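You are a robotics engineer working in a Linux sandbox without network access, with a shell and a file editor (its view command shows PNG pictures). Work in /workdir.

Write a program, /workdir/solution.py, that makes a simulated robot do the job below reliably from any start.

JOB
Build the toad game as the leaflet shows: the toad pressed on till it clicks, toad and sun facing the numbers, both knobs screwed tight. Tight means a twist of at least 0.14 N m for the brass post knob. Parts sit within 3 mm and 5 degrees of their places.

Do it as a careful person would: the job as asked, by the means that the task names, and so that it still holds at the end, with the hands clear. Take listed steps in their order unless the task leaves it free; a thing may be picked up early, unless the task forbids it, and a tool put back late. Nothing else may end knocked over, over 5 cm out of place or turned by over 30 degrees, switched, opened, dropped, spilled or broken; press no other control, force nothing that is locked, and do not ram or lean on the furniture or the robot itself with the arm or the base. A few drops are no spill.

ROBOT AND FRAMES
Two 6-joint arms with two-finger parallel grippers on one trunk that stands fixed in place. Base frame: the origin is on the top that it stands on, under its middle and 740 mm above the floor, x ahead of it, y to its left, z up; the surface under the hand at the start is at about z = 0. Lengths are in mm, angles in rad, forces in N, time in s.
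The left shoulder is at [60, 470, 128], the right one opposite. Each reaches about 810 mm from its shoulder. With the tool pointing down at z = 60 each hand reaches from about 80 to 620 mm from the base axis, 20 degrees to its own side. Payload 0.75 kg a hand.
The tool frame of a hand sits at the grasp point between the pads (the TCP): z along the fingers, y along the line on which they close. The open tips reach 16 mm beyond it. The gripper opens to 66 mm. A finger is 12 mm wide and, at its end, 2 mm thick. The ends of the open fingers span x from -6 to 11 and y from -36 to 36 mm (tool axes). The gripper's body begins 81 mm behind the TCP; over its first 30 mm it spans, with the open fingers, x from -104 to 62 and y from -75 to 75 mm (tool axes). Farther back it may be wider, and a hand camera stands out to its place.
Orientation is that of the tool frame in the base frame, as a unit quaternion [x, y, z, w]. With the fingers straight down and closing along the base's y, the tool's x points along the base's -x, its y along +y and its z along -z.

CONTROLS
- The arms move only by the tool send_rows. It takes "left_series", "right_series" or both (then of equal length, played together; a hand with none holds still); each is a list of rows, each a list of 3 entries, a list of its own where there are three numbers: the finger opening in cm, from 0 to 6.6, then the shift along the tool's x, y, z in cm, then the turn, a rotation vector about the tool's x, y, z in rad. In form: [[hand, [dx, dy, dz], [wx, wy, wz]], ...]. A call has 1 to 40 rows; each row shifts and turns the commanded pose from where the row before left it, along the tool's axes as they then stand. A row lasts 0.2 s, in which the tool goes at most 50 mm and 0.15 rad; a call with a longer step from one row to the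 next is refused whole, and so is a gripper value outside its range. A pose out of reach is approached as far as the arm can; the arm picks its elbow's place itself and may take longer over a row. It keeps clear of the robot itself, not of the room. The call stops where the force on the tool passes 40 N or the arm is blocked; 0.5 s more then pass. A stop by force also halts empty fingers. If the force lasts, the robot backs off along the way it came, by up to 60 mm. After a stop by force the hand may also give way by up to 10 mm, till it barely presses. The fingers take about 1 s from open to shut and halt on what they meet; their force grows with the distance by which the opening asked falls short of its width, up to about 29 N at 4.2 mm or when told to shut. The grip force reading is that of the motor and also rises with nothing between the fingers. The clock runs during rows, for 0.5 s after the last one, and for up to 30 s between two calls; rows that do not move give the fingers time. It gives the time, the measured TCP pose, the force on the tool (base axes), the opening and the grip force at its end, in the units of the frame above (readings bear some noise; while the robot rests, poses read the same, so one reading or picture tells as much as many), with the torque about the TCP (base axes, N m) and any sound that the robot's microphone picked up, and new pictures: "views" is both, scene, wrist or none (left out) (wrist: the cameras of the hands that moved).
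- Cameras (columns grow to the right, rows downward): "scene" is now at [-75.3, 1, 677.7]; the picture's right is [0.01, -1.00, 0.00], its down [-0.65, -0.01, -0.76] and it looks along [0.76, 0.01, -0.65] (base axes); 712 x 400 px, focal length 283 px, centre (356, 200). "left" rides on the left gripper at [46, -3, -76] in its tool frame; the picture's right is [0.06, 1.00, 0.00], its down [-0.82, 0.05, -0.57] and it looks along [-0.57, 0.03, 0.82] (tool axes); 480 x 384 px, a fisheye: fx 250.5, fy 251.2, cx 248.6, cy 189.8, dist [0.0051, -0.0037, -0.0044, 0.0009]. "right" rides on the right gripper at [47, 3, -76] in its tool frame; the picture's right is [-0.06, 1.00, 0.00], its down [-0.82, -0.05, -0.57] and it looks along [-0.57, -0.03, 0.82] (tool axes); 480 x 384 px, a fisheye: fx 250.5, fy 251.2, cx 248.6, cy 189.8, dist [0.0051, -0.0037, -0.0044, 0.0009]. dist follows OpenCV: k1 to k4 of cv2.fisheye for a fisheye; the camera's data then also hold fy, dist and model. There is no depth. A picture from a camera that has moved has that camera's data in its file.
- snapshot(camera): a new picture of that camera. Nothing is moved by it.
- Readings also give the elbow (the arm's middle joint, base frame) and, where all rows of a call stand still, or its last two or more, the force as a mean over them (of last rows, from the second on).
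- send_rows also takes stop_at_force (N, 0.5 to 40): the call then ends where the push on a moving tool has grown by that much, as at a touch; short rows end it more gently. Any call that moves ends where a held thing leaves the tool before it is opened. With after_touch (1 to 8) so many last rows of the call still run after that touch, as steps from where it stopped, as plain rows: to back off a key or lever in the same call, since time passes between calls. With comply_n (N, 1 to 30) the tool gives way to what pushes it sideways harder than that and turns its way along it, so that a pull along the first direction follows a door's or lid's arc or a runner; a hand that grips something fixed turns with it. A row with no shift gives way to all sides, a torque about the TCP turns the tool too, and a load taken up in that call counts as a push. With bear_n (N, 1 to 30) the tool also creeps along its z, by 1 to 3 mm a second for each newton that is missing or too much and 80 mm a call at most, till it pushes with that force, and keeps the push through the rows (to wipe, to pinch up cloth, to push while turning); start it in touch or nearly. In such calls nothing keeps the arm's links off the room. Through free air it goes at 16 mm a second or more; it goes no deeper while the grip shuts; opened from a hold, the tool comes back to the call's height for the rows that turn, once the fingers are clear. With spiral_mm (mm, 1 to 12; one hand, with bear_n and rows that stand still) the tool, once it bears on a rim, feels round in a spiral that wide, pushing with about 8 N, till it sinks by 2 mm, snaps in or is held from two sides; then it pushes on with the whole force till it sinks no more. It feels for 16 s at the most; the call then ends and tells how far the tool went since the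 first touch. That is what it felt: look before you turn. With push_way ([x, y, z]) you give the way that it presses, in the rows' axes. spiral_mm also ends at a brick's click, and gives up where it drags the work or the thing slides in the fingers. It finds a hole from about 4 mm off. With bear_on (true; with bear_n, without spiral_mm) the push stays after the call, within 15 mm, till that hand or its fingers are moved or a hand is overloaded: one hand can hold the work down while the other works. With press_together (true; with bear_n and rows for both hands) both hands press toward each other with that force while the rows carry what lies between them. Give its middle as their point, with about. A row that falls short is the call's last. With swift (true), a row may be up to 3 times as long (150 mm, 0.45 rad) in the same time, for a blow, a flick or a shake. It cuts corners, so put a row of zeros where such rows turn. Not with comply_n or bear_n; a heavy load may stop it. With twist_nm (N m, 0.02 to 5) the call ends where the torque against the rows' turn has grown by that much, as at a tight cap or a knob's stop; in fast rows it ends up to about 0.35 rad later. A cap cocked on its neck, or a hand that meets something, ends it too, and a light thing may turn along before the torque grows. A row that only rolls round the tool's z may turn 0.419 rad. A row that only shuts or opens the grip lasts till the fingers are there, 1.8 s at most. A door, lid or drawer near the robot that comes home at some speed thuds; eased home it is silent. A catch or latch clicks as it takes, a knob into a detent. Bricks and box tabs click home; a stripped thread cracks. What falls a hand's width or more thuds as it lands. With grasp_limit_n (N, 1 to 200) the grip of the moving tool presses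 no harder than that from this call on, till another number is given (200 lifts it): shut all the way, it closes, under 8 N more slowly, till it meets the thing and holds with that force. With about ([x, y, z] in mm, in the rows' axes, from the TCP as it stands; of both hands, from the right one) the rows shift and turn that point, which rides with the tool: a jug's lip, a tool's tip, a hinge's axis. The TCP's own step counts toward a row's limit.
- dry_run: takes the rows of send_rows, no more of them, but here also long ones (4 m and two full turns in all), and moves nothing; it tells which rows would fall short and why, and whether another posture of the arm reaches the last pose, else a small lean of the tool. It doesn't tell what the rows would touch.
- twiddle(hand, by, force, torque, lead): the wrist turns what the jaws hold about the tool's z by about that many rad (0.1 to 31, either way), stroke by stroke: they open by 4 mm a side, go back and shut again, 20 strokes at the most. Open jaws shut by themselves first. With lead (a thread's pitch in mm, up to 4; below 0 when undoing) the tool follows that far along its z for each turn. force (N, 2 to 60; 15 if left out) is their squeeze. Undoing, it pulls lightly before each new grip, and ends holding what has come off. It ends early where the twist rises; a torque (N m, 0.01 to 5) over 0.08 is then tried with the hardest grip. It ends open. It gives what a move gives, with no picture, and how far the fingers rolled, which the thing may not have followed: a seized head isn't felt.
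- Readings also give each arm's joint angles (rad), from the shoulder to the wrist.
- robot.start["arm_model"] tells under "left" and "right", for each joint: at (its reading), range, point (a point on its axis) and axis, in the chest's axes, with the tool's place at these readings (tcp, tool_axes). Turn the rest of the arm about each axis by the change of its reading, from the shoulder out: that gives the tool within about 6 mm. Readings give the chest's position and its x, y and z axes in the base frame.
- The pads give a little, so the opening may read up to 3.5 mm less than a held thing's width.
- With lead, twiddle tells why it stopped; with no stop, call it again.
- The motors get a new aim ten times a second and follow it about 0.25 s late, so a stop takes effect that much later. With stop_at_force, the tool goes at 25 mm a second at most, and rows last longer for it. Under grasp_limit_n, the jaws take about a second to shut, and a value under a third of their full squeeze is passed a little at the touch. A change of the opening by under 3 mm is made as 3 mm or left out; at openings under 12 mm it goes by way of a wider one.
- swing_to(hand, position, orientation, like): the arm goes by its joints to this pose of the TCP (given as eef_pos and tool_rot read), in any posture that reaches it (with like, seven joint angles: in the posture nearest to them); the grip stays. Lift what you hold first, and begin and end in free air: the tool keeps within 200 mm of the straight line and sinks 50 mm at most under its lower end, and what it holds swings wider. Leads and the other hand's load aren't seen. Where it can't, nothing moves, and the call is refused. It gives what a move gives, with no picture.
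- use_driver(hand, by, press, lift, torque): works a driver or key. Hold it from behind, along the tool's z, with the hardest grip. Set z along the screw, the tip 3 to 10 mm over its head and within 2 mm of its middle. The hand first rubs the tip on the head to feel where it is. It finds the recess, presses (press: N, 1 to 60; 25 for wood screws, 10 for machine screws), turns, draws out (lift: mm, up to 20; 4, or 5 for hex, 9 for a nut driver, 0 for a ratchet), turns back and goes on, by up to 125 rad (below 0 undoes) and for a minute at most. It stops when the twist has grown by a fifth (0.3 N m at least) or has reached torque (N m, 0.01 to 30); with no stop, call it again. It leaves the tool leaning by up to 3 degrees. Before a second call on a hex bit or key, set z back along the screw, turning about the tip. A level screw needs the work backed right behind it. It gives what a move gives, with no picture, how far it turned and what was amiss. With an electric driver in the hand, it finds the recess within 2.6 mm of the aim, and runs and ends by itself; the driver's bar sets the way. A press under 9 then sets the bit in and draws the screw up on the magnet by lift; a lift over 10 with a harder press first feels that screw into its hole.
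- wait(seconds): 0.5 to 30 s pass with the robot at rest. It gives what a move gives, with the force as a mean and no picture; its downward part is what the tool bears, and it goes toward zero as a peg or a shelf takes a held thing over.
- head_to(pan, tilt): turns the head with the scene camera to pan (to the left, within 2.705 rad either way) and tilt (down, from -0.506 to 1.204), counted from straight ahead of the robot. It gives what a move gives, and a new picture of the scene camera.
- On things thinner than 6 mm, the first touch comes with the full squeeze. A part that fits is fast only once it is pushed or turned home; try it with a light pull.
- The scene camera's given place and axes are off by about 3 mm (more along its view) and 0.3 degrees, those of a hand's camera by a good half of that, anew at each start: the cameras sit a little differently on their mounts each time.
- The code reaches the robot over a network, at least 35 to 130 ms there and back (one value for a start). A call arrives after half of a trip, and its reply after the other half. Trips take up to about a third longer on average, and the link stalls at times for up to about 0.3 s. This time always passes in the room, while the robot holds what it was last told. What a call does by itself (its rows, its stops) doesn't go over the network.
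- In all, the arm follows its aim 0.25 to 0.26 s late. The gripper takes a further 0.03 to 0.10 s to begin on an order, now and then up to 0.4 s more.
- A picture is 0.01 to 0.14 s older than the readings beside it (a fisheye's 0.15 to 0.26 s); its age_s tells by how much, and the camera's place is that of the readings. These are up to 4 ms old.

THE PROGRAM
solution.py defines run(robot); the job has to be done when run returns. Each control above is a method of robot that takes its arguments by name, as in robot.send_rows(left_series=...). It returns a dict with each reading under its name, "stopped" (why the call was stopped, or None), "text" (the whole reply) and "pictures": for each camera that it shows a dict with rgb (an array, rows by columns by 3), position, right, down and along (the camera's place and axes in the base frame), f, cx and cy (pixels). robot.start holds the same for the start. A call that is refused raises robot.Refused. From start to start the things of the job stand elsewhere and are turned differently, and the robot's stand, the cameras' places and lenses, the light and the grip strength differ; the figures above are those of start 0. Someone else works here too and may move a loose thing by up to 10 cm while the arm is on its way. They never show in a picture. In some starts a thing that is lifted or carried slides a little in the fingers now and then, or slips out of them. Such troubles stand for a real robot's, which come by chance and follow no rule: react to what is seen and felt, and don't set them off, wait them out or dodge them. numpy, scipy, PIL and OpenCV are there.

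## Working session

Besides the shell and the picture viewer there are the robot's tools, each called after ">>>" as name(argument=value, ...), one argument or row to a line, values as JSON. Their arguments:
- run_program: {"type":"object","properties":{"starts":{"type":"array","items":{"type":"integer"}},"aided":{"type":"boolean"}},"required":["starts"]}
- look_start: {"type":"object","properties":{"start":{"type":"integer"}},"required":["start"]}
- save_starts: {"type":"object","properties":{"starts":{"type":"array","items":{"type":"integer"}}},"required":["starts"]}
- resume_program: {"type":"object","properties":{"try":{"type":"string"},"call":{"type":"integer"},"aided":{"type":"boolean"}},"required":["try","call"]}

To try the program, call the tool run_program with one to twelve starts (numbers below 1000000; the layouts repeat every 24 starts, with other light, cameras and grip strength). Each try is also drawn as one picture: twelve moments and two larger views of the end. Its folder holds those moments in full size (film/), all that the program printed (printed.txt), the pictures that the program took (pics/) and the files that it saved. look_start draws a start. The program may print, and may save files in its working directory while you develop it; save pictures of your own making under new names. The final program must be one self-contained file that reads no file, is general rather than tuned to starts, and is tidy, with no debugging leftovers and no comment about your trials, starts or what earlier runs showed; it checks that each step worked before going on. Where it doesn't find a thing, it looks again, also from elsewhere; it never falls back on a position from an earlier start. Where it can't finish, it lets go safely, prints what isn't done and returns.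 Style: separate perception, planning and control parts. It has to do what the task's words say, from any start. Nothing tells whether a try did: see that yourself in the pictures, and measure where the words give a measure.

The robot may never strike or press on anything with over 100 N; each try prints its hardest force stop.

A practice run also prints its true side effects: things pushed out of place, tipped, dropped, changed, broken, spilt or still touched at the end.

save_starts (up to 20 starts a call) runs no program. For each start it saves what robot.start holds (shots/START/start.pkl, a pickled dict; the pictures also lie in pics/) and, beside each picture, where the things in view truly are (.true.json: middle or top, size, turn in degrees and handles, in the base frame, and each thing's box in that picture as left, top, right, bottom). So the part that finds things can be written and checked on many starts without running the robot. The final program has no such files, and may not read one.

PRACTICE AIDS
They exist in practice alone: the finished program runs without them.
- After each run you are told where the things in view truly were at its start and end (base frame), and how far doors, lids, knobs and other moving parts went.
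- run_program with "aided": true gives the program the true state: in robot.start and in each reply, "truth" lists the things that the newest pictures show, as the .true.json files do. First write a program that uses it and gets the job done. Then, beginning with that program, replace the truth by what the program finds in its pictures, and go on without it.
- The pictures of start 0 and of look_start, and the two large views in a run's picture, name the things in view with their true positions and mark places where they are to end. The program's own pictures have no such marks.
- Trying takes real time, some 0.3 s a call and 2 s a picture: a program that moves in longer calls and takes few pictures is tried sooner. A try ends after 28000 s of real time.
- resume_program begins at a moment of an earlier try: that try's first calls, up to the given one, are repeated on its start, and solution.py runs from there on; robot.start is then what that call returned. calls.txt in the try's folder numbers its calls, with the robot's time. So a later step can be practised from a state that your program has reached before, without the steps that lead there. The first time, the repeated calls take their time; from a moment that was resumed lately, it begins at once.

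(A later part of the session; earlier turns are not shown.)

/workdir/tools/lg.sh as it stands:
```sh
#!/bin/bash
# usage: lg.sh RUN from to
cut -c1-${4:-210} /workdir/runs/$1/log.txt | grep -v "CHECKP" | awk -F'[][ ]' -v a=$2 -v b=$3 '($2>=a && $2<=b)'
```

```bash
cd /workdir; cat tools/hook.py; grep -n "TABLE\b" src/*.py | head; grep -n "HAUNTS" src/d_scene.py; grep -n -i "trouble" runs/053_start206/log.txt | head -20
```

```text
# ---- development hooks
import builtins,pickle,time,sys,io,os,glob,json,traceback
np.set_printoptions(suppress=True,precision=2,linewidth=200)
G=globals(); DEV=dict(robot=None,calls=0,t=0.0,t0=time.time(),n=0,truth={},log=None)
def log(*a):
    if DEV['log'] is None: DEV['log']=open('log.txt','a') if DEV['robot'] is not None else sys.stdout
    builtins.print('[%d %.0f %.0f]'%(DEV['calls'],DEV['t'],time.time()-DEV['t0']),*a,file=DEV['log'],flush=True)
class Pk(pickle.Pickler):
    def persistent_id(s,o):
        if isinstance(o,type) and G.get(o.__name__) is o and o.__module__==Scene.__module__: return ('g',o.__name__)
        if isinstance(o,Shape):
            for k,v in SHAPES.items():
                if v is o: return ('s',k)
            if o is UPPER_ARM_SHAPE: return ('g','UPPER_ARM_SHAPE')
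            if o is FOREARM_SHAPE: return ('g','FOREARM_SHAPE')
            if len(o.solids)==9: return ('h',int(round(2*np.abs(o.solids[0].corners[:,1]).min())))
        if isinstance(o,Proxy): return ('r',)
class Upk(pickle.Unpickler):
    def persistent_load(s,p):
        return G[p[1]] if p[0]=='g' else SHAPES[p[1]] if p[0]=='s' else hand_shape(p[1]) if p[0]=='h' else DEV['robot']
def _pic_get(s): d=dict(s.__dict__); d['_maps']={}; d.pop('tone'); return d
def _pic_set(s,d): s.__dict__.update(d); s.tone=cv2.GaussianBlur(np.sqrt(s.rgb.astype(np.float32)/255+0.02),(0,0),0.6)
Picture.__getstate__=_pic_get; Picture.__setstate__=_pic_set
def _view_get(s): d=dict(s.__dict__); d['blind']=(np.packbits(s.blind>0),s.blind.shape); return d
def _view_set(s,d): s.__dict__.update(d); s.blind=np.unpackbits(d['blind'][0])[:np.prod(d['blind'][1])].reshape(d['blind'][1])
View.__getstate__=_view_get; View.__setstate__=_view_set
def _arm_get(s): d=dict(s.__dict__); d['_blinds']={}; return d
Arm.__getstate__=_arm_get
def dump(name,o):
    with open(name+'.pkl','wb') as f: Pk(f).dump(o)
def load(name):
    with open(name if name.endswith('.pkl') else name+'.pkl','rb') as f: return Upk(f).load()
KN={'toad game cabinet':'cabinet','cream sun board':'sun board','red side board':'side board','pale divider':'divider','green deck':'deck','yellow paddle wheel':'wheel','chrome bridge':'bridge','brass toad':'toad','brass post knob':'knob','toad game leaflet':'leaflet'}
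class Proxy:
    def __init__(s,r): s._r=r; s.start=r.start; s.Refused=r.Refused; DEV['robot']=s; s.last=r.start
    def __getattr__(s,name):
        f=getattr(s._r,name)
        def call(**k):
            DEV['calls']+=1
            try: r=f(**k)
            except s.Refused as e: log('REFUSED',name,str(e)[:200]); raise
            s.last=r
            if name=='swing_to' and r['t']-DEV['t']>1.6: log('slow swing %.1f'%(r['t']-DEV['t']))
            if 't' in r: DEV['t']=r['t']
            if r.get('truth'): DEV['truth']=r['truth']
            if r.get('stopped') or name in('twiddle',) or any(w in r.get('text','').lower() for w in('heard',)): log('REPLY',name,r.get('stopped'),'|',[l for l in r['text'].split('\n') if not l.startswith(('left_','right_','chest','head','t:'))])
            return r
        return call
def draw(view,s=2,gamma=0.75,roi=None,items=None,col=(0,255,255),blind=False):
    im=(255*(view.picture.rgb[:,:,::-1]/255.)**gamma).astype(np.uint8)
    if blind: im[view.blind>0,2]+=40
    im=cv2.resize(im,None,fx=s,fy=s,interpolation=cv2.INTER_CUBIC)
    for it in items if items is not None else [i for i in view.items if isinstance(i,Thing)]:
        idx,_=view.edges(it); u=np.round((view.pixels(apply(it.T,it.shape.point[idx]))+0.5)*s-0.5).astype(int)
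        u=u[(u[:,0]>=0)&(u[:,1]>=0)&(u[:,0]<im.shape[1]-1)&(u[:,1]<im.shape[0]-1)]
        for dx in range(1+(s>3)):
            for dy in range(1+(s>3)): im[u[:,1]+dy,u[:,0]+dx]=col
    if roi is not None:
        x,y,w,h=[int(v) for v in roi]; o=np.zeros((h*s,w*s,3),np.uint8); x=max(x,0);y=max(y,0); c=im[y*s:(y+h)*s,x*s:(x+w)*s]; o[:c.shape[0],:c.shape[1]]=c; im=o
    return im
def montage(ims,cols,f='/workdir/view/a.png',labels=None):
    h=max(i.shape[0] for i in ims); w=max(i.shape[1] for i in ims); rows=(len(ims)+cols-1)//cols
    M=np.zeros((rows*h,cols*w,3),np.uint8)
    for k,i in enumerate(ims):
        M[k//cols*h:k//cols*h+i.shape[0],k%cols*w:k%cols*w+i.shape[1]]=i
        if labels: cv2.putText(M,str(labels[k]),(k%cols*w+4,k//cols*h+14),cv2.FONT_HERSHEY_SIMPLEX,0.5,(0,255,0),1)
    cv2.imwrite(f,M)
def P(T): return '(%.1f %.1f %.1f | %.1f %.1f %.1f)'%(*T[:3,3],*Rotation.from_matrix(T[:3,:3]).as_euler('xyz',degrees=True))
def S(step): return '(%.2f %.2f %.2f | %.2f %.2f %.2f)'%(*step[:3],*(step[3:]/DEG))
def wrap_method(cls,name,after=None,before=None):
    f=cls.__dict__[name]; static=isinstance(f,staticmethod); f=f.__func__ if static else f
    def g(*a,**k):
        if before: before(*a,**k)
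        r=f(*a,**k)
        if after: after(r,*a,**k)
        return r
    setattr(cls,name,staticmethod(g) if static else g)
def true_of(thing):
    c=[t for t in DEV['truth'].get('things',[]) if KN.get(t['name'],'tray') in thing.kind] if isinstance(DEV['truth'],dict) else [t for t in DEV['truth'] if KN.get(t['name'],'tray') in thing.kind]
    return min(c,key=lambda t:norm(np.subtract(t['centre'],thing.middle))) if c else None
def resume(robot,path):
    robot=Proxy(robot); J=load('/workdir/runs/'+path); DEV['calls']=int(path.split('/c')[-1]); DEV['t']=robot.start['t']
    if not isinstance(J,Job):
        J.station.__dict__.setdefault('sounds',''); J=Job(J.station,J.planner); J.parts=J.scene.all(*[s.kind for s in STEPS]); J.site=J.scene.one('cabinet').T
    DEV['J']=J
    for t in J.scene.things+J.parts: t.__dict__.setdefault('failed_grasps',[])
    J.planner.__dict__.setdefault('random',np.random.default_rng(0))
    for a in J.station.arms:
        if 'bias' not in a.__dict__: a.__dict__.pop('lags',0); a.bias=np.zeros(6)
        a.__dict__.setdefault('tare',np.eye(4)); a.note(robot.start)
    return J
def fresh(robot):
    st=Station(Proxy(robot),Scene()); DEV['J']=Job(st,Planner(st.scene,st.arms)); return DEV['J']
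def truth():
    t=DEV['truth']; return t.get('things',[]) if isinstance(t,dict) else t
def TR(*kinds):
    for th in DEV['J'].scene.all(*kinds):
        t=true_of(th)
        if t: log('  true',th.kind,t['centre'],t['yaw'],t['tilt'],t['foot_top_z'],'believed',P(th.T),np.round(th.middle))
def mark(J): dump('c%d'%DEV['calls'],J); log('CHECKPOINT')
PICS=[]
def shot(v,label='',thing=None,size=None):
    im=draw(v,2,items=[i for i in v.items if isinstance(i,Thing) and i.kind!='leaflet']); cv2.putText(im,'%d %s'%(DEV['calls'],label),(4,16),0,0.55,(0,255,0),1); cv2.imwrite('v%03d.png'%DEV['calls'],im)
DEPTH={'divider':48,'deck':48,'toad':12,'wheel':10,'bridge':9,'sun board':40,'side board':40,'knob':12.5}

def MS(spot,th):
    d=spot.misses(th); return 'x %.1f..%.1f y %.1f..%.1f z %.1f..%.1f'%tuple(np.c_[d.min(0),d.max(0)].ravel())
def G2(g): return 'pad%s lean%.0f w%.0f'%(np.round(apply(g.pose,PAD)).astype(int),math.degrees(math.acos(np.clip(-g.pose[2,2],-1,1))),g.width)
CUR={}
def verbose():
    G['print']=lambda *a:(log('PRINT',*a),sys.stdout.write('[%d] '%DEV['calls']+' '.join(map(str,a))+'\n'))
    wrap_method(Router,'route',lambda r,s,*a:log('ROUTE',s.thing.kind,r.hold.arm.side,r.way,'%.1f'%r.cost,G2(r.hold.grasp),P(r.target),r.taker and G2(r.taker.grasp)))
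    wrap_method(Fitter,'insert',before=lambda s,th,spot,lips:CUR.update(spot=spot),after=lambda r,s,th,spot,lips:log('INSERTED',th.kind,MS(spot,th)))
    wrap_method(Fitter,'watch',before=lambda s,th,*a:CUR.update(pre=MS(CUR['spot'],th)),after=lambda r,s,th,*a:log('watch',CUR['pre'],'|',MS(CUR['spot'],th),np.round(s.scene.evidence(r[-2:],th),2)))
    wrap_method(Fitter,'observe',lambda r,s,th,spot,*a,**k:log('observed',len(r),MS(spot,th),S(step_between(shift(*PAD),th.carrier.link.T)),spot.base and np.round(s.scene.evidence(r,spot.base),2)))
    wrap_method(Fitter,'lower',lambda r,s,th,T,*a,**k:log('lowered',S(step_between(T,th.carrier.arm.T)),th.carrier.arm.force))
    wrap_method(Fitter,'check_sight',lambda r,s,th,views:(log('sight',th.kind,r,np.round(s.scene.evidence(views,th),2),P(th.T),MS(CUR['spot'],th) if CUR.get('seat') else ''),r or TR(th.kind)))
    wrap_method(Fitter,'check_seat',before=lambda *a:CUR.update(seat=1),after=lambda r,s,th,spot:(CUR.update(seat=0),TR(th.kind,'cabinet')))
    wrap_method(Scene,'find_in_hand',before=lambda s,th,v:CUR.update(ih=th.in_hand),after=lambda r,s,th,v:log('in hand',S(step_between(CUR['ih'],th.in_hand))))
    wrap_method(Scene,'search',lambda r,s,th,views,*a:log('search',th.kind,r,P(th.T),np.round(s.evidence(views,th),2)))
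    wrap_method(Scene,'find_near',lambda r,s,th,view:log('find_near',th.kind,r,P(th.T),np.round(s.evidence([view],th),2)))
    wrap_method(Planner,'next_pull',lambda r,s,goal:log('pull',len(r[0]),P(r[0][-1]),'goal',P(goal),'crowd %.0f'%s.crowding(r[0]).max(),[P(g) for g in r[1]]))
    wrap_method(Scout,'check_table',lambda r,s:log('table',[(t.kind,np.round(s.scene.evidence([VIEWS[-1][1]],t)[0],2).item()) for t in s.scene.all(*FURNITURE,'leaflet')]))
    wrap_method(Fastener,'stroke',lambda r,s,arm,k,spot,gently:(log('stroke',r,'%.1f'%spot.misses(k)[0,2],gently),TR('knob')))
    wrap_method(Fastener,'tighten',lambda r,s,arm:log('tighten',r,'%.2f'%arm.twist))
    wrap_method(Station,'settle',lambda r,s,arm,T,*a,**k:r>1.5*k.get('tolerance',.5) and log('settle miss',arm.side,'%.1f'%r,np.round(arm.T[:3,3]-T[:3,3],1),arm.force,'q',np.round(arm.posture,2),'dq',np.round(1e3*(arm.posture-arm.posture_for(T))),'bias',np.round(1e3*arm.bias)))
    wrap_method(Job,'survey',lambda r,s:TR(*SHAPES))
    wrap_method(Job,'persist',before=lambda s,action,*a:(log('=====',action.__name__,a and a[0].kind),action.__name__!='survey' and mark(s)))
    wrap_method(Station,'set_fingers',lambda r,s,arms,o:log('fingers',o,[a.opening for a in arms]) if o==0 else 0)
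    def keep(r,s,*a): VIEWS.append((DEV['calls'],r)); flush(3)
    wrap_method(Station,'look',keep)
VIEWS=[]
def flush(n=0):
    while len(VIEWS)>n:
        c,v=VIEWS.pop(0); dump('v%03d'%c,v); cv2.imwrite('v%03d.png'%c,LAST.pop(id(v)) if id(v) in LAST else v.picture.rgb[:,:,::-1])
LAST={}
def _rf(r,s,views,*a,**k):
    for c,v in VIEWS:
        if any(v is w for w in views):
            im=draw(v,2,items=[i for i in v.items if isinstance(i,Thing) and i.kind!='leaflet']); cv2.putText(im,str(c),(4,16),0,0.55,(0,255,0),1); LAST[id(v)]=im
wrap_method(Scene,'refine',_rf)
def guarded(f):
    def run(robot):
        try: f(robot)
        except Exception: log(traceback.format_exc()[-900:]); print('CRASH'); mark(DEV['J'])
        finally: flush()
    return run
def finish(J,skip=False):
    try:
        if not skip: J.build()
        else:
            for step in STEPS:
                if J.open_places[step.kind] and (step.kind!='toad' or not any(k.middle[1]>100 for k in J.scene.all('knob'))): J.take_step(step)
                while J.open_places[step.kind]: J.persist(J.build_in,step)
    except Trouble as e: print('Stopped',e)
    J.persist(J.clear_hands); print('open',{k:len(v) for k,v in J.open_places.items() if v},'calls',DEV['calls'],'t %.0f'%DEV['t'],'real %.0f'%(time.time()-DEV['t0']))
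def pin_all(sc):
    for st in STEPS[:7]:
        for t in sc.all(st.kind):
            if t.carrier is not None and getattr(t.carrier,'kind','')==st.base:
                b=sc.one(st.base); t.pin(Spot(b,b.T@min(st.places,key=lambda p:norm(p[:3,3]-t.link.T[:3,3]))))
src/d_scene.py:11:TABLE = np.array([(120.0, 760.0), (-600.0, 600.0)])
src/f_planner.py:155:        poses = combos(grid_poses(*TABLE, 25), flat(0, 0, yaw_of(laid)) if tilt_of(laid) < 10 * DEG else laid)
src/i_skills.py:165:        near = np.clip(thing.middle[:2, None] + (-130, 130), TABLE[:, :1], TABLE[:, 1:])
src/i_skills.py:166:        tiles = itertools.product(*(zip(cuts, cuts[1:]) for cuts in (np.linspace(*TABLE[0], 3), np.linspace(*TABLE[1], 5))))
12:HAUNTS = {"bridge": ((500, 740), (130, 520)), **dict.fromkeys(("toad", "wheel", "knob"), ((420, 720), (-550, -110)))}
173:[418 767 1939] PRINT Trouble: the knob sits askew in the hand.
179:[424 778 1963] PRINT Trouble: the knob sits askew in the hand.
185:[430 790 1989] PRINT Trouble: the knob sits askew in the hand.
191:[436 802 2013] PRINT Trouble: the knob sits askew in the hand.
197:[442 814 2039] PRINT Trouble: the knob sits askew in the hand.
203:[448 826 2064] PRINT Trouble: the knob sits askew in the hand.
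204:[448 826 2064] PRINT Stopped there were too many troubles with one step
```

```bash
cd /workdir; cat src/d_scene.py
```

```text
# How far a fit may move a thing: mm along and degrees about its own axes.
FLAT = ((30, 30, 0.02), (0.01, 0.01, 15))
SETTLED = ((2.5, 2.5, 0.02), (0.01, 0.01, 1.5))
STEADY = ((1.2, 1.2, 0.02), (0.01, 0.01, 0.45))
SEATED = ((0.5, 0.5, 0.15), (0.15, 0.15, 0.25))
THREADED = ((0.15, 0.15, 1.5), 0.02)
RESTING, LEANING, FAST = (4.0, 5.0), (2.5, 2.0), (0.02, 0.02)
FURNITURE = ("cabinet", "board tray", "deck tray")
SMALL = ("toad", "wheel", "bridge", "knob")
# Ranges of x and y: the table, and where each small thing is looked for first.
TABLE = np.array([(120.0, 760.0), (-600.0, 600.0)])
HAUNTS = {"bridge": ((500, 740), (130, 520)), **dict.fromkeys(("toad", "wheel", "knob"), ((420, 720), (-550, -110)))}


@functools.cache
def lies_of(kind, fallen):
    """The poses in which a thing may lie on a spot: upright, or in any way."""
    shape = SHAPES[kind]
    stances = turns(EX, 15, -90, 90) if kind in RACKS else np.eye(4) if kind == "deck" else shape.stances()
    stances = stances if fallen or kind == "bridge" else np.eye(4)
    yaws = np.eye(4) if kind == "knob" and not fallen else turns(EZ, 10 if kind in SMALL else 5)
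    return combos(slide(EZ, (0, DECK_REST_Z - TRAY_Z) if kind == "deck" else 0), shape.laid(combos(yaws, stances)))


class Grip:
    """What carries a held thing: the pads of a hand, between which it may slide and turn a little; a board only in their plane."""

    def __init__(self, arm):
        self.arm, self.link, self.width = arm, Link(shift(*PAD)), arm.opening
        self.play = ((2.5, 0.5, 2.5), (1.2, 4.0, 1.2))

    def square_up(self, thing):
        """Lays a board that is pinched by its faces flat against the pads."""
        T = shift(*-PAD) @ thing.in_hand
        if thing.kind in RACKS and abs(T[1, 1]) > 0.9:
            T = pose(rotation(np.cross(T[:3, 1] * np.sign(T[1, 1]), EY))) @ T
            self.link.set(shift(*PAD))
            thing.link.set(moved(T, -T[1, 3] * EY))
            self.play = ((2.5, 0.8, 2.5), (0.3, 4.0, 0.3))

    def renew(self):
        """From now on the thing may sit otherwise in the fingers than earlier views show it."""
        self.link = copy.copy(self.link)

    @property
    def chain(self):
        return self.arm.chain + [self.link]

    @property
    def free(self):
        return {self.link: self.play, **self.arm.free}


class Thing:
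    """A thing of the job; its link leads from what carries it: the base, another thing or a grip."""

    def __init__(self, kind, T=np.eye(4), carrier=None):
        self.kind, self.shape = kind, SHAPES[kind]
        self.link, self.carrier, self.failed_grasps = Link(T), carrier, []
        self.looseness = STEADY if kind == "cabinet" else SETTLED

    @property
    def chain(self):
        return ([] if self.carrier is None else self.carrier.chain) + [self.link]

    @property
    def T(self):
        return chain_pose(self.chain)

    @property
    def middle(self):
        return apply(self.T, self.shape.centre)

    @property
    def free(self):
        return {self.link: self.looseness, **({} if self.carrier is None else self.carrier.free)}

    @property
    def held(self):
        return isinstance(self.carrier, Grip)

    @property
    def in_hand(self):
        """The pose of a held thing in the tool's frame."""
        return self.carrier.link.T @ self.link.T

    def as_now(self):
        """The thing as a picture shows it: if it is held, a twin that stays behind when the arm moves on."""
        if not self.held:
            return self
        twin = copy.copy(self)
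        twin.carrier = copy.copy(self.carrier)
        twin.carrier.arm = copy.copy(self.carrier.arm)
        return twin

    def put(self, T):
        self.link.set(inv(chain_pose(self.chain[:-1])) @ T)

    def pass_to(self, carrier, looseness):
        T, self.carrier, self.looseness = self.T, carrier, looseness
        self.put(T)

    def pin(self, spot):
        """Takes the thing as built in on a spot."""
        self.carrier, self.looseness = spot.base, SEATED
        self.put(spot.T)
        self.link.pinned = True


class Spot:
    """A pose for a thing, which goes along with the thing that it is on."""

    def __init__(self, base, T):
        self.base, self.place = base, T if base is None else inv(base.T) @ T

    @property
    def T(self):
        return self.place if self.base is None else self.base.T @ self.place

    def tool(self, thing, height, aside=np.zeros(3)):
        """The tool's pose that has a held thing at a height over this pose."""
        return self.T @ shift(*aside + height * EZ) @ inv(thing.in_hand)

    def misses(self, thing):
        """Where a thing's marks are, counted from where they should be."""
        marks = thing.shape.marks
        return min((apply(inv(self.T) @ thing.T @ S, marks) - marks for S in thing.shape.symmetries), key=norm)

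    def seats(self, thing):
        """Whether a thing sits here; the toad and a knob do so before they are made fast."""
        return bool(np.all(np.abs(self.misses(thing)) < {"knob": (6, 6, 12), "toad": (3.5, 3.5, 4.5)}.get(thing.kind, (3.5, 3.5, 3))))


def grid_poses(xs, ys, step):
    return combos(slide(EX, span(*xs, step)), slide(EY, span(*ys, step)))


class Scene:
    """What is known of the things on the table."""

    def __init__(self):
        self.things = []

    def all(self, *kinds):
        return [thing for thing in self.things if thing.kind in kinds]

    def one(self, kind):
        return self.all(kind)[0]

    def forget(self, thing):
        """Takes a thing as lost; its pose stays that at which it was last."""
        thing.pass_to(None, RESTING)
        self.things = [other for other in self.things if other is not thing]

    def balance(self, view):
        """Takes the colour of the bare table as the picture's white, if enough of it shows."""
        points = grid_poses((100, 690), (-560, 560), 16)[:, :3, 3] + 0.5 * EZ
        colours = lookup(view.picture.rgb, view.pixels(points[view.in_sight(points)])).astype(float) + 2
        red, blue = np.log(colours[:, 0] / colours[:, 1]), np.log(colours[:, 2] / colours[:, 1])
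        colours = colours[(np.abs(red - 0.11) < 0.14) & (np.abs(blue + 0.22) < 0.14) & (colours[:, 1] > 80)]
        if len(colours) >= 25:
            view.picture.white = np.median(colours / colours[:, 1:2], axis=0) * np.percentile(colours[:, 1], 60)

    @staticmethod
    def evidence(views, thing):
        """How well the views bear out a thing's pose: the shares of its edges and of its colours."""
        matches = [EdgeMatch(view, thing) for view in views]
        for match in matches:
            match.seek(2)
        shares, areas = np.transpose([view.colour_share(thing) for view in views])
        plain = thing.kind in ("leaflet", "board tray", "deck tray")
        bore = np.sign(sum(view.bore_shows(thing) for view in views)) if thing.kind == "knob" else 0
        return support(matches), 1.0 if plain else shares @ areas / (areas.sum() + 5) * (1 + 0.7 * bore)

    def locate(self, thing, views, poses, looseness=FLAT, keep=4, least_shown=0.0, **options):
        """Puts a thing at the best of many poses (base frame) at which enough of it shows; returns the evidence for it."""
        for view in views:
            view.items = view.others(thing) + [thing.as_now()]
        trials = []
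        for T in best_poses(views, thing, poses, keep, **options):
            thing.put(T)
            fit([(view, thing) for view in views], {thing.link: looseness}, COARSE_FIT[1:])
            thing.link.accept(looseness)
            shown = not least_shown or any(view.share_shown(thing) > least_shown for view in views)
            trials.append((self.evidence(views, thing) if shown else (0, 0), thing.link.home))
        evidence, T = max(trials, key=lambda trial: trial[0][0] + 0.6 * trial[0][1])
        thing.link.set(T)
        return evidence

    def find_in_hand(self, thing, views):
        """Finds a thing that may have slid or turned in the fingers: a little, by much, or also out of their plane."""
        start = thing.link.T
        trials = [(self.evidence(views, thing)[0] + 0.08, start)]
        for mm, deg, step, twist in ((12, 30, 3, 0), (30, 90, 3, 0), (9, 30, 6, 42))[:2 + (thing.kind in SMALL)]:
            spins = turns(EZ, 7 * deg / 30, -deg, deg) if thing.kind == "toad" and not twist else np.eye(4)
            slides = combos(slide(EX, span(-mm, mm, 3)), slide(EZ, span(-mm, mm, 3)), turns(EY, step, -deg, deg),
                            turns(EX, 7, -twist, twist), turns(EZ, 14, -twist, twist))
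            edges, _ = self.locate(thing, views, combos(chain_pose(thing.carrier.chain), slides, start, spins), (1.5, 2.0))
            trials.append((edges, thing.link.T))
            if max(trial[0] for trial in trials) > 0.66:
                break
        best = max(trials, key=lambda trial: trial[0])[1]
        thing.link.set(best)
        if best is not start:
            thing.carrier.square_up(thing)

    def find_close_by(self, thing, views):
        """Finds a small thing that may lie a little otherwise than thought."""
        centre = thing.shape.centre
        poses = combos(grid_poses((-15, 15), (-15, 15), 3), thing.T, shift(*centre), turns(EZ, 6, -18, 18), shift(*-centre))
        self.locate(thing, views, poses, RESTING)
        self.set_down(thing)

    def find_near(self, thing, view):
        """Finds a large thing again that may have been moved: a little, or else by much; returns whether it was found."""
        start = thing.T
        for mm, deg, step in ((30, 15, 6), (130, 70, 8)):
            if self.locate(thing, [view], combos(start, grid_poses((-mm, mm), (-mm, mm), step), turns(EZ, step / 2, -deg, deg)))[0] > 0.55:
                return True
        thing.put(start)
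        return False

    def ground(self, points):
        """The height of the flat surface that lies on top at each point, and the thing that it belongs to."""
        heights, owners = np.zeros(len(points)), np.full(len(points), None)
        for thing in self.all(*FURNITURE, "deck"):
            local, slab = apply(inv(thing.T), points), thing.shape.solids[0].corners
            top = thing.T[2, 3] + slab[:, 2].max()
            over = np.all(np.abs(local[:, :2]) < slab[:, :2].max(0), axis=1) & (heights < top) & (not thing.held)
            heights[over], owners[over] = top, thing
        return heights, owners

    def spots(self, xs, ys, step):
        """Points of the ground within a rectangle on which nothing known stands, and the leaflet does not lie."""
        points = grid_poses(xs, ys, step)[:, :3, 3]
        points[:, 2] = self.ground(points)[0]
        for thing in self.things:
            height, room = (0, 18) if thing.kind == "leaflet" else (9, 2)
            points = points[thing.shape.depth(apply(inv(thing.T), points + height * EZ)) > room]
        return points

    def perches(self, thing):
        """Poses off the ground in which a lost thing may be: about where it was last, or in or on its places."""
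        step, centre = next(step for step in STEPS if step.kind == thing.kind), thing.shape.centre
        seeds = np.vstack([thing.T[None], combos(self.one(step.base).T, step.places, slide(EZ, span(0, step.lips[0], 4)))])
        return combos(grid_poses((-12, 12), (-12, 12), 6), seeds, shift(*centre), turns(EX, 8, -24, 24), turns(EY, 6, -18, 18),
                      turns(EZ, 6, -12, 12), shift(*-centre))

    def search(self, thing, views, spots, fallen):
        """Looks for a thing at many spots, in each way that it may lie; if it is found, it joins the scene."""
        colour = collections.Counter(thing.shape.skin_colour).most_common(1)[0][0]
        middles, hints, last = spots + min(thing.shape.centre[2], 12) * EZ, np.zeros(len(spots)), thing.T
        for view in views:
            near = cv2.dilate(view.picture.colour_map(colour), np.ones((25, 25) if thing.kind == "bridge" else (7, 7), np.uint8))
            hints += lookup(near, view.pixels(middles)) * view.in_sight(middles)
        lies = lies_of(thing.kind, fallen)
        spots = spots[np.argsort(-hints)[:min(np.sum(hints > 0.4), 600000 // len(lies))]]
        searches = [(combos([pose(position=spot) for spot in spots], lies), dict(keep=20, cell=60))][:len(spots)]
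        trials = []
        for poses, options in searches + ([(self.perches(thing), dict(keep=8))] if fallen else []):
            edges, colours = self.locate(thing, views, poses, RESTING, least_shown=0.45, **options)
            trials += [(edges + 0.6 * colours, thing.T)] if edges > 0.62 and colours > 0.45 else []
        thing.put(max(trials, key=lambda trial: trial[0])[1] if trials else last)
        if trials:
            self.set_down(thing)
            self.things.append(thing)
        for view in views:
            view.items = view.others(thing) + ([thing] if trials else [])
        return bool(trials)

    def set_down(self, thing):
        """Lets a thing rest on what lies under it: quite flat, if it nearly is."""
        thing.put(min(thing.T @ thing.shape.symmetries, key=tilt_of))
        heights, owners = self.ground(thing.middle[None])
        level = tilt_of(thing.T) < 3 * DEG and abs(thing.T[2, 3] - heights[0]) < 2.5
        if level:
            thing.put(flat(*thing.T[:2, 3], yaw_of(thing.T), heights[0]))
        thing.pass_to(owners[0], SETTLED if level else LEANING)

    def find_large_things(self, view):
        """Finds the cabinet, the deck, the trays and the leaflet in a view of the whole table."""
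        def find(kind, *factors):
            thing = Thing(kind)
            edges, colours = self.locate(thing, [view], combos(*factors), keep=6)
            if edges < 0.55 or colours < 0.35:
                raise Trouble(f"the {kind} was not found")
            self.things.append(thing)
            return thing

        self.things = []
        find("cabinet", grid_poses((380, 640), (-160, 160), 9), turns(EZ, 5))
        deck = find("deck", grid_poses((360, 600), (-450, -150), 8), turns(EZ, 5), shift(z=DECK_REST_Z))
        tray = find("deck tray", deck.T, grid_poses((-12, 12), (-68, -32), 4), turns(EZ, 2, -6, 6), shift(z=-DECK_REST_Z))
        deck.pass_to(tray, SETTLED)
        find("leaflet", grid_poses((130, 260), (-220, 220), 7), turns(EZ, 3, 60, 120))
        tray = find("full board tray", grid_poses((420, 600), (180, 440), 7), turns(EZ, 4, 40, 140))
        tray.kind, tray.shape = "board tray", SHAPES["board tray"]
        boards = [Thing(kind, shift(0, y, TRAY_Z), tray) for kind, ys in RACKS.items() for y in ys]
        self.things += boards
        view.items += boards

    @staticmethod
    def orient(view, landmark, link, reach_deg):
        """Turns a link of the view's camera, which may be off by some degrees, till a landmark fits."""
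        camera, start, trials = view.T, link.T, []
        pan, roll = span(-reach_deg, reach_deg, 0.6) * DEG, span(-reach_deg, reach_deg, 1.5) * DEG
        poses = combos(camera, turn(EX, pan), turn(EY, pan), turn(EZ, roll), inv(camera) @ landmark.T)
        before = chain_pose(view.chain[:view.chain.index(link)])
        for T in best_poses([view], landmark, poses, keep=4, blur=2.2):
            link.T = inv(before) @ landmark.T @ inv(T) @ before @ start
            trials.append((support(fit([(view, landmark)], {link: (15, reach_deg)}, COARSE_FIT)), link.T))
            link.T = start
        quality, link.T = max(trials, key=lambda trial: trial[0])
        return quality

    def align(self, view, link):
        """Shifts a link of the view's camera, which may be off by a centimetre, till the thing that shows most fits, with all on it."""
        groups, extents = collections.defaultdict(list), collections.Counter()
        for _, thing in self.sightings([view]):
            if not thing.held:
                groups[thing.chain[0]].append((view, thing))
                extents[thing.chain[0]] += view.edges(thing)[1].sum()
        if max(extents.values(), default=0) < 600:
            return
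        offsets, trials = [*7 * np.eye(3), *-7 * np.eye(3), *itertools.product((4.5, -4.5), repeat=3)], []
        for link.T in [link.T, np.eye(4), *(shift(*offset) for offset in offsets)]:
            trials.append((support(fit(groups[max(extents, key=extents.get)], view.free, COARSE_FIT)) + 0.04 * (not trials), link.T))
            if trials[-1][0] > 0.83:
                break
        link.T = max(trials, key=lambda trial: trial[0])[1]

    def sightings(self, views, reach=520):
        """The pairs of a view and a thing that lies near enough before its camera."""
        pairs = []
        for view in views:
            for thing in (item for item in view.items if isinstance(item, Thing) and item.kind != "leaflet"):
                local = apply(inv(view.T), thing.middle)
                near = view.picture.lens is None or norm(local) < min(reach, 12 * thing.shape.radius)
                if near and local[2] > -thing.shape.radius:
                    pairs.append((view, thing))
        return pairs

    def refine(self, views, spreads=FINE_FIT, loose=()):
        """Fits the cameras and the things in sight to the views; `loose` frees more links, or frees them more."""
        sightings, free = self.sightings(views), {}
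        for owner in [*views, *(thing for _, thing in sightings)]:
            free.update(owner.free)
        matches = fit(sightings, {**free, **dict(loose)}, spreads)
        for _, thing in sightings:
            for link, looseness in thing.free.items():
                link.accept(looseness)
        return matches
```

```bash
cd /workdir; tools/lg.sh 053_start206 395 430 260; ls runs/053_start206/*.pkl | grep "/c" | tr '\n' ' '; tools/lg.sh 053_start212 330 470 230 | head -60
```

```text
[397 710 1841] lowered (1.22 1.83 -5.95 | -0.41 0.45 -0.04) [ 2.5  3.  13.1]
[400 714 1859] ROUTE knob left rest 12.3 pad[-2  2 13] lean20 w25 (307.5 167.5 0.0 | 0.0 0.0 30.0) None
[405 739 1883] sight knob True [0.88 0.95] (363.0 1.8 66.1 | 0.1 0.1 134.9) 
[406 741 1886] settle miss left 2.8 [-2.5  1.  -0.3] [-0.9  1.2  1.6] q [0.91 0.52 1.27 0.25 1.1  2.39] dq [ 2. -2.  2. -1.  9.  5.] bias [-0. -1.  3. -2.  1.  1.]
[408 743 1889] sight knob True [0.85 0.97] (363.3 2.2 66.3 | 0.1 0.0 134.7) 
[411 747 1894] fingers 0 [24.1]
[414 750 1902] sight knob True [0.81 0.92] (363.4 3.1 91.2 | -1.6 -1.8 135.3) 
[414 750 1909] ROUTE knob left rest 11.0 pad[-2  2 11] lean22 w24 (307.5 165.0 0.0 | 0.0 0.0 75.0) None
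[417 764 1935] sight knob True [0.89 0.93] (545.5 475.9 29.1 | -0.7 -0.8 135.4) 
[418 767 1939] sight knob True [0.88 0.92] (545.4 475.9 31.8 | 0.1 0.0 135.4) 
[418 767 1939] observed 1 x 0.4..0.4 y -0.9..-0.9 z 31.8..31.8 (0.16 -0.25 0.70 | 0.54 -1.30 0.20) None
[418 767 1939] PRINT Trouble: the knob sits askew in the hand.
[421 769 1945] table [('cabinet', 0.93), ('deck tray', 0.95), ('leaflet', 0.63), ('board tray', 0.93)]
[421 769 1950] ROUTE knob left rest 9.9 pad[-1  2 14] lean21 w24 (467.5 382.5 5.0 | 0.0 0.0 135.0) None
[424 778 1963] sight knob True [0.88 0.92] (544.6 476.9 27.9 | -1.1 -0.9 135.4) 
[424 778 1963] sight knob True [0.88 0.92] (544.4 476.8 29.0 | -0.3 -0.1 135.3) 
[424 778 1963] observed 1 x 1.6..1.6 y -0.9..-0.8 z 29.0..29.0 (0.29 -0.22 0.43 | 0.79 -0.98 0.26) None
[424 778 1963] PRINT Trouble: the knob sits askew in the hand.
[427 780 1968] table [('cabinet', 0.93), ('deck tray', 0.95), ('leaflet', 0.63), ('board tray', 0.94)]
[427 780 1974] ROUTE knob left rest 10.0 pad[-1  1 13] lean21 w24 (467.5 382.5 5.0 | 0.0 0.0 135.0) None
[430 790 1989] sight knob True [0.88 0.93] (545.0 475.7 25.4 | -0.9 -0.9 135.3) 
[430 790 1989] sight knob True [0.88 0.93] (544.9 475.6 26.1 | -0.1 0.2 135.2) 
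[430 790 1989] observed 1 x 0.5..0.5 y -0.3..-0.3 z 26.1..26.1 (0.19 -0.20 0.60 | 1.07 -1.15 0.42) None
[430 790 1989] PRINT Trouble: the knob sits askew in the hand.
runs/053_start206/c0.pkl runs/053_start206/c188.pkl runs/053_start206/c288.pkl runs/053_start206/c368.pkl runs/053_start206/c448.pkl runs/053_start206/c45.pkl runs/053_start206/c77.pkl [333 607 1668] watch x -0.5..0.1 y 0.8..1.5 z 41.0..41.8 | x -0.0..0.9 y 0.8..1.9 z 40.0..41.4 [0.89 0.97]
[340 615 1684] watch x -0.5..-0.3 y -0.4..-0.2 z 10.2..11.8 | x -0.8..-0.7 y -0.7..-0.5 z 10.5..12.3 [0.92 0.98]
[341 615 1688] slow swing 3.1
[345 622 1695] lowered (0.73 0.82 -1.39 | -0.17 -0.19 -0.11) [ 0.   0.5 -0.1]
[349 625 1703] watch x 0.0..0.1 y -1.0..-0.8 z 2.0..3.3 | x 0.3..0.4 y -0.8..-0.6 z 0.9..2.0 [0.91 0.98]
[350 625 1706] slow swing 1.9
[352 629 1710] lowered (1.32 0.40 -3.00 | -0.09 -0.21 -0.06) [ 5.5  6.3 -1.8]
[352 629 1710] INSERTED deck x -0.1..0.0 y -0.5..-0.4 z 0.3..1.4
[358 635 1722] watch x -0.1..0.0 y -0.5..-0.4 z 0.3..1.4 | x -0.4..-0.3 y -0.6..-0.6 z 0.5..0.9 [0.91 0.97]
[358 635 1722] sight deck True [0.91 0.97] (431.1 4.3 58.7 | 0.1 -0.0 93.3) x -0.4..-0.3 y -0.7..-0.6 z 0.5..1.0
[358 635 1722]   true cabinet [432.0, 3.0, 59.0] 93.0 0 [0.0, 117.0] believed (430.5 4.6 0.0 | -0.0 0.0 93.3) [430.   5.  58.]
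[358 635 1722]   true deck [433.0, 3.0, 75.0] 93.0 0 [58.0, 92.0] believed (430.5 4.6 58.0 | -0.0 0.0 93.3) [430.   5.  75.]
[358 635 1722] ===== ferry knob
[359 635 1726] table [('cabinet', 0.91), ('deck tray', 0.93), ('leaflet', 0.84), ('board tray', 0.92)]
[359 635 1733] ROUTE knob right rest 13.2 pad[ 1 -2 13] lean30 w25 (365.0 40.0 66.0 | 0.0 0.0 -150.0) None
[363 657 1749] sight knob True [0.85 0.91] (584.9 -389.5 6.4 | -3.4 -0.9 -0.5) 
[366 661 1753] sight knob True [0.89 0.91] (584.4 -389.5 5.8 | -3.2 -0.8 -0.7) 
[370 667 1759] fingers 0 [25.9]
[373 670 1765] sight knob True [0.87 0.97] (583.8 -388.0 29.0 | -2.2 0.0 -1.0) 
[373 670 1770] ROUTE knob right rest 11.4 pad[ 1 -2 13] lean31 w26 (365.0 40.0 66.0 | 0.0 0.0 90.0) None
[376 683 1792] sight knob True [0.85 0.96] (361.8 41.5 93.1 | 0.6 -0.0 90.4) 
[379 690 1807] sight knob True [0.8  0.87] (362.3 42.2 91.6 | 1.9 0.9 90.3) 
[379 690 1807] observed 2 x 2.1..2.3 y 3.3..3.6 z 25.4..25.4 (-0.18 -0.17 -0.74 | -0.28 -3.03 -0.17) [0.93 0.98]
[385 698 1821] lowered (1.35 -0.91 -2.30 | 0.15 0.13 -0.02) [-0.5  0.7  4.1]
[388 702 1828] ROUTE knob left fit 2.6 pad[ 3  1 12] lean0 w25 (323.2 123.2 106.0 | -0.0 0.0 3.1) None
[393 719 1847] sight knob True [0.78 0.94] (365.5 40.6 66.3 | 0.0 -0.1 89.7) 
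[396 723 1852] sight knob True [0.78 0.93] (365.6 40.8 66.5 | -0.0 -0.2 89.7) 
[399 728 1858] fingers 0 [25.8]
[402 731 1865] sight knob True [0.85 0.93] (366.7 40.0 91.4 | -0.8 1.2 89.6) 
[402 731 1866] ROUTE knob left fit 0.3 pad[ 3  1 12] lean1 w26 (323.5 123.5 106.0 | -0.0 -0.0 168.0) None
[405 738 1877] sight knob True [0.82 0.96] (295.6 279.3 27.8 | 0.3 -1.4 89.7) 
[409 746 1893] in hand (-7.91 -2.71 -4.09 | -5.34 20.53 -0.43)
[409 746 1893] sight knob True [0.7  0.98] (298.6 273.3 22.3 | -5.5 19.5 88.6) 
[409 746 1893] observed 2 x -1.7..1.4 y -3.6..-2.8 z 21.7..22.3 (-1.06 0.05 1.52 | -0.56 -1.32 -0.34) None
[409 746 1893] PRINT Trouble: the knob sits askew in the hand.
[412 751 1902] table [('cabinet', 0.92), ('deck tray', 0.93), ('leaflet', 0.83), ('board tray', 0.93)]
[412 751 1908] ROUTE knob left rest 9.2 pad[ 5  2 21] lean22 w26 (315.0 272.5 0.0 | 0.0 0.0 45.0) None
[415 761 1926] in hand (0.46 0.51 11.12 | -5.22 16.88 0.31)
[415 761 1927] sight knob True [0.84 0.88] (291.5 285.7 40.0 | -9.8 29.9 87.3) 
[418 765 1936] in hand (0.00 -0.00 0.00 | 0.00 0.00 0.00)
[418 765 1936] sight knob True [0.7  0.86] (292.1 285.7 38.4 | -9.0 28.8 88.1) 
[418 765 1936] observed 2 x 1.4..2.9 y 0.4..0.9 z 37.8..37.9 (-0.34 -0.19 1.43 | -0.44 5.91 -0.57) None
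[424 775 1953] lowered (1.42 1.61 -4.14 | -0.28 -0.09 -0.07) [-4.   4.  13.4]
[427 779 1958] ===== build_in toad
[429 780 1961] table [('cabinet', 0.92), ('deck tray', 0.93), ('leaflet', 0.83), ('board tray', 0.89)]
[429 780 1962] ROUTE toad right fit 3.6 pad[ 0  0 14] lean20 w45 (401.9 2.5 66.0 | 0.0 0.0 93.3) None
[433 790 1974] sight toad True [0.6  0.97] (567.3 -214.2 5.0 | 0.0 0.0 91.9) 
[434 794 1977] settle miss right 2.3 [-1.9  1.  -0.4] [-5.4 -3.8  1.4] q [ 0.55  0.59  1.36 -0.23  0.9  -2.52] dq [ 1. -4.  8.  7. -5. -8.] bias [-0. -3.  5. -0. -1.  0.]
[436 796 1980] sight toad True [0.61 0.94] (562.6 -215.3 5.0 | -0.0 0.0 88.4) 
[439 802 1987] fingers 0 [41.0]
[442 805 1993] in hand (0.00 0.00 0.00 | 0.00 0.00 0.00)
[442 805 1993] sight toad True [0.7  0.87] (561.9 -214.9 28.9 | -0.5 -1.0 90.3) 
[442 805 1993] ROUTE toad right fit 7.1 pad[0 0 9] lean19 w41 (400.3 6.2 66.0 | 0.0 0.0 92.2) None
[446 813 2006] in hand (0.00 0.00 0.00 | 0.00 0.00 0.00)
[446 813 2006] sight toad True [0.71 0.99] (400.1 9.5 89.3 | 0.5 0.0 93.5) 
[453 834 2042] in hand (0.00 0.00 0.00 | 0.00 0.00 0.00)
[453 834 2043] sight toad True [0.68 0.96] (399.9 9.9 87.6 | 2.6 -0.8 95.2) 
[453 834 2043] observed 3 x 5.4..7.5 y 0.5..2.3 z 19.6..22.6 (0.96 -0.51 -4.74 | 3.55 -0.68 -3.35) [0.94 0.93]
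[459 845 2060] watch x 0.2..0.4 y -0.5..-0.4 z 14.1..14.2 | x 1.1..1.3 y -1.0..-0.9 z 15.2..16.1 [0.68 0.96]
[460 845 2063] slow swing 2.2
```

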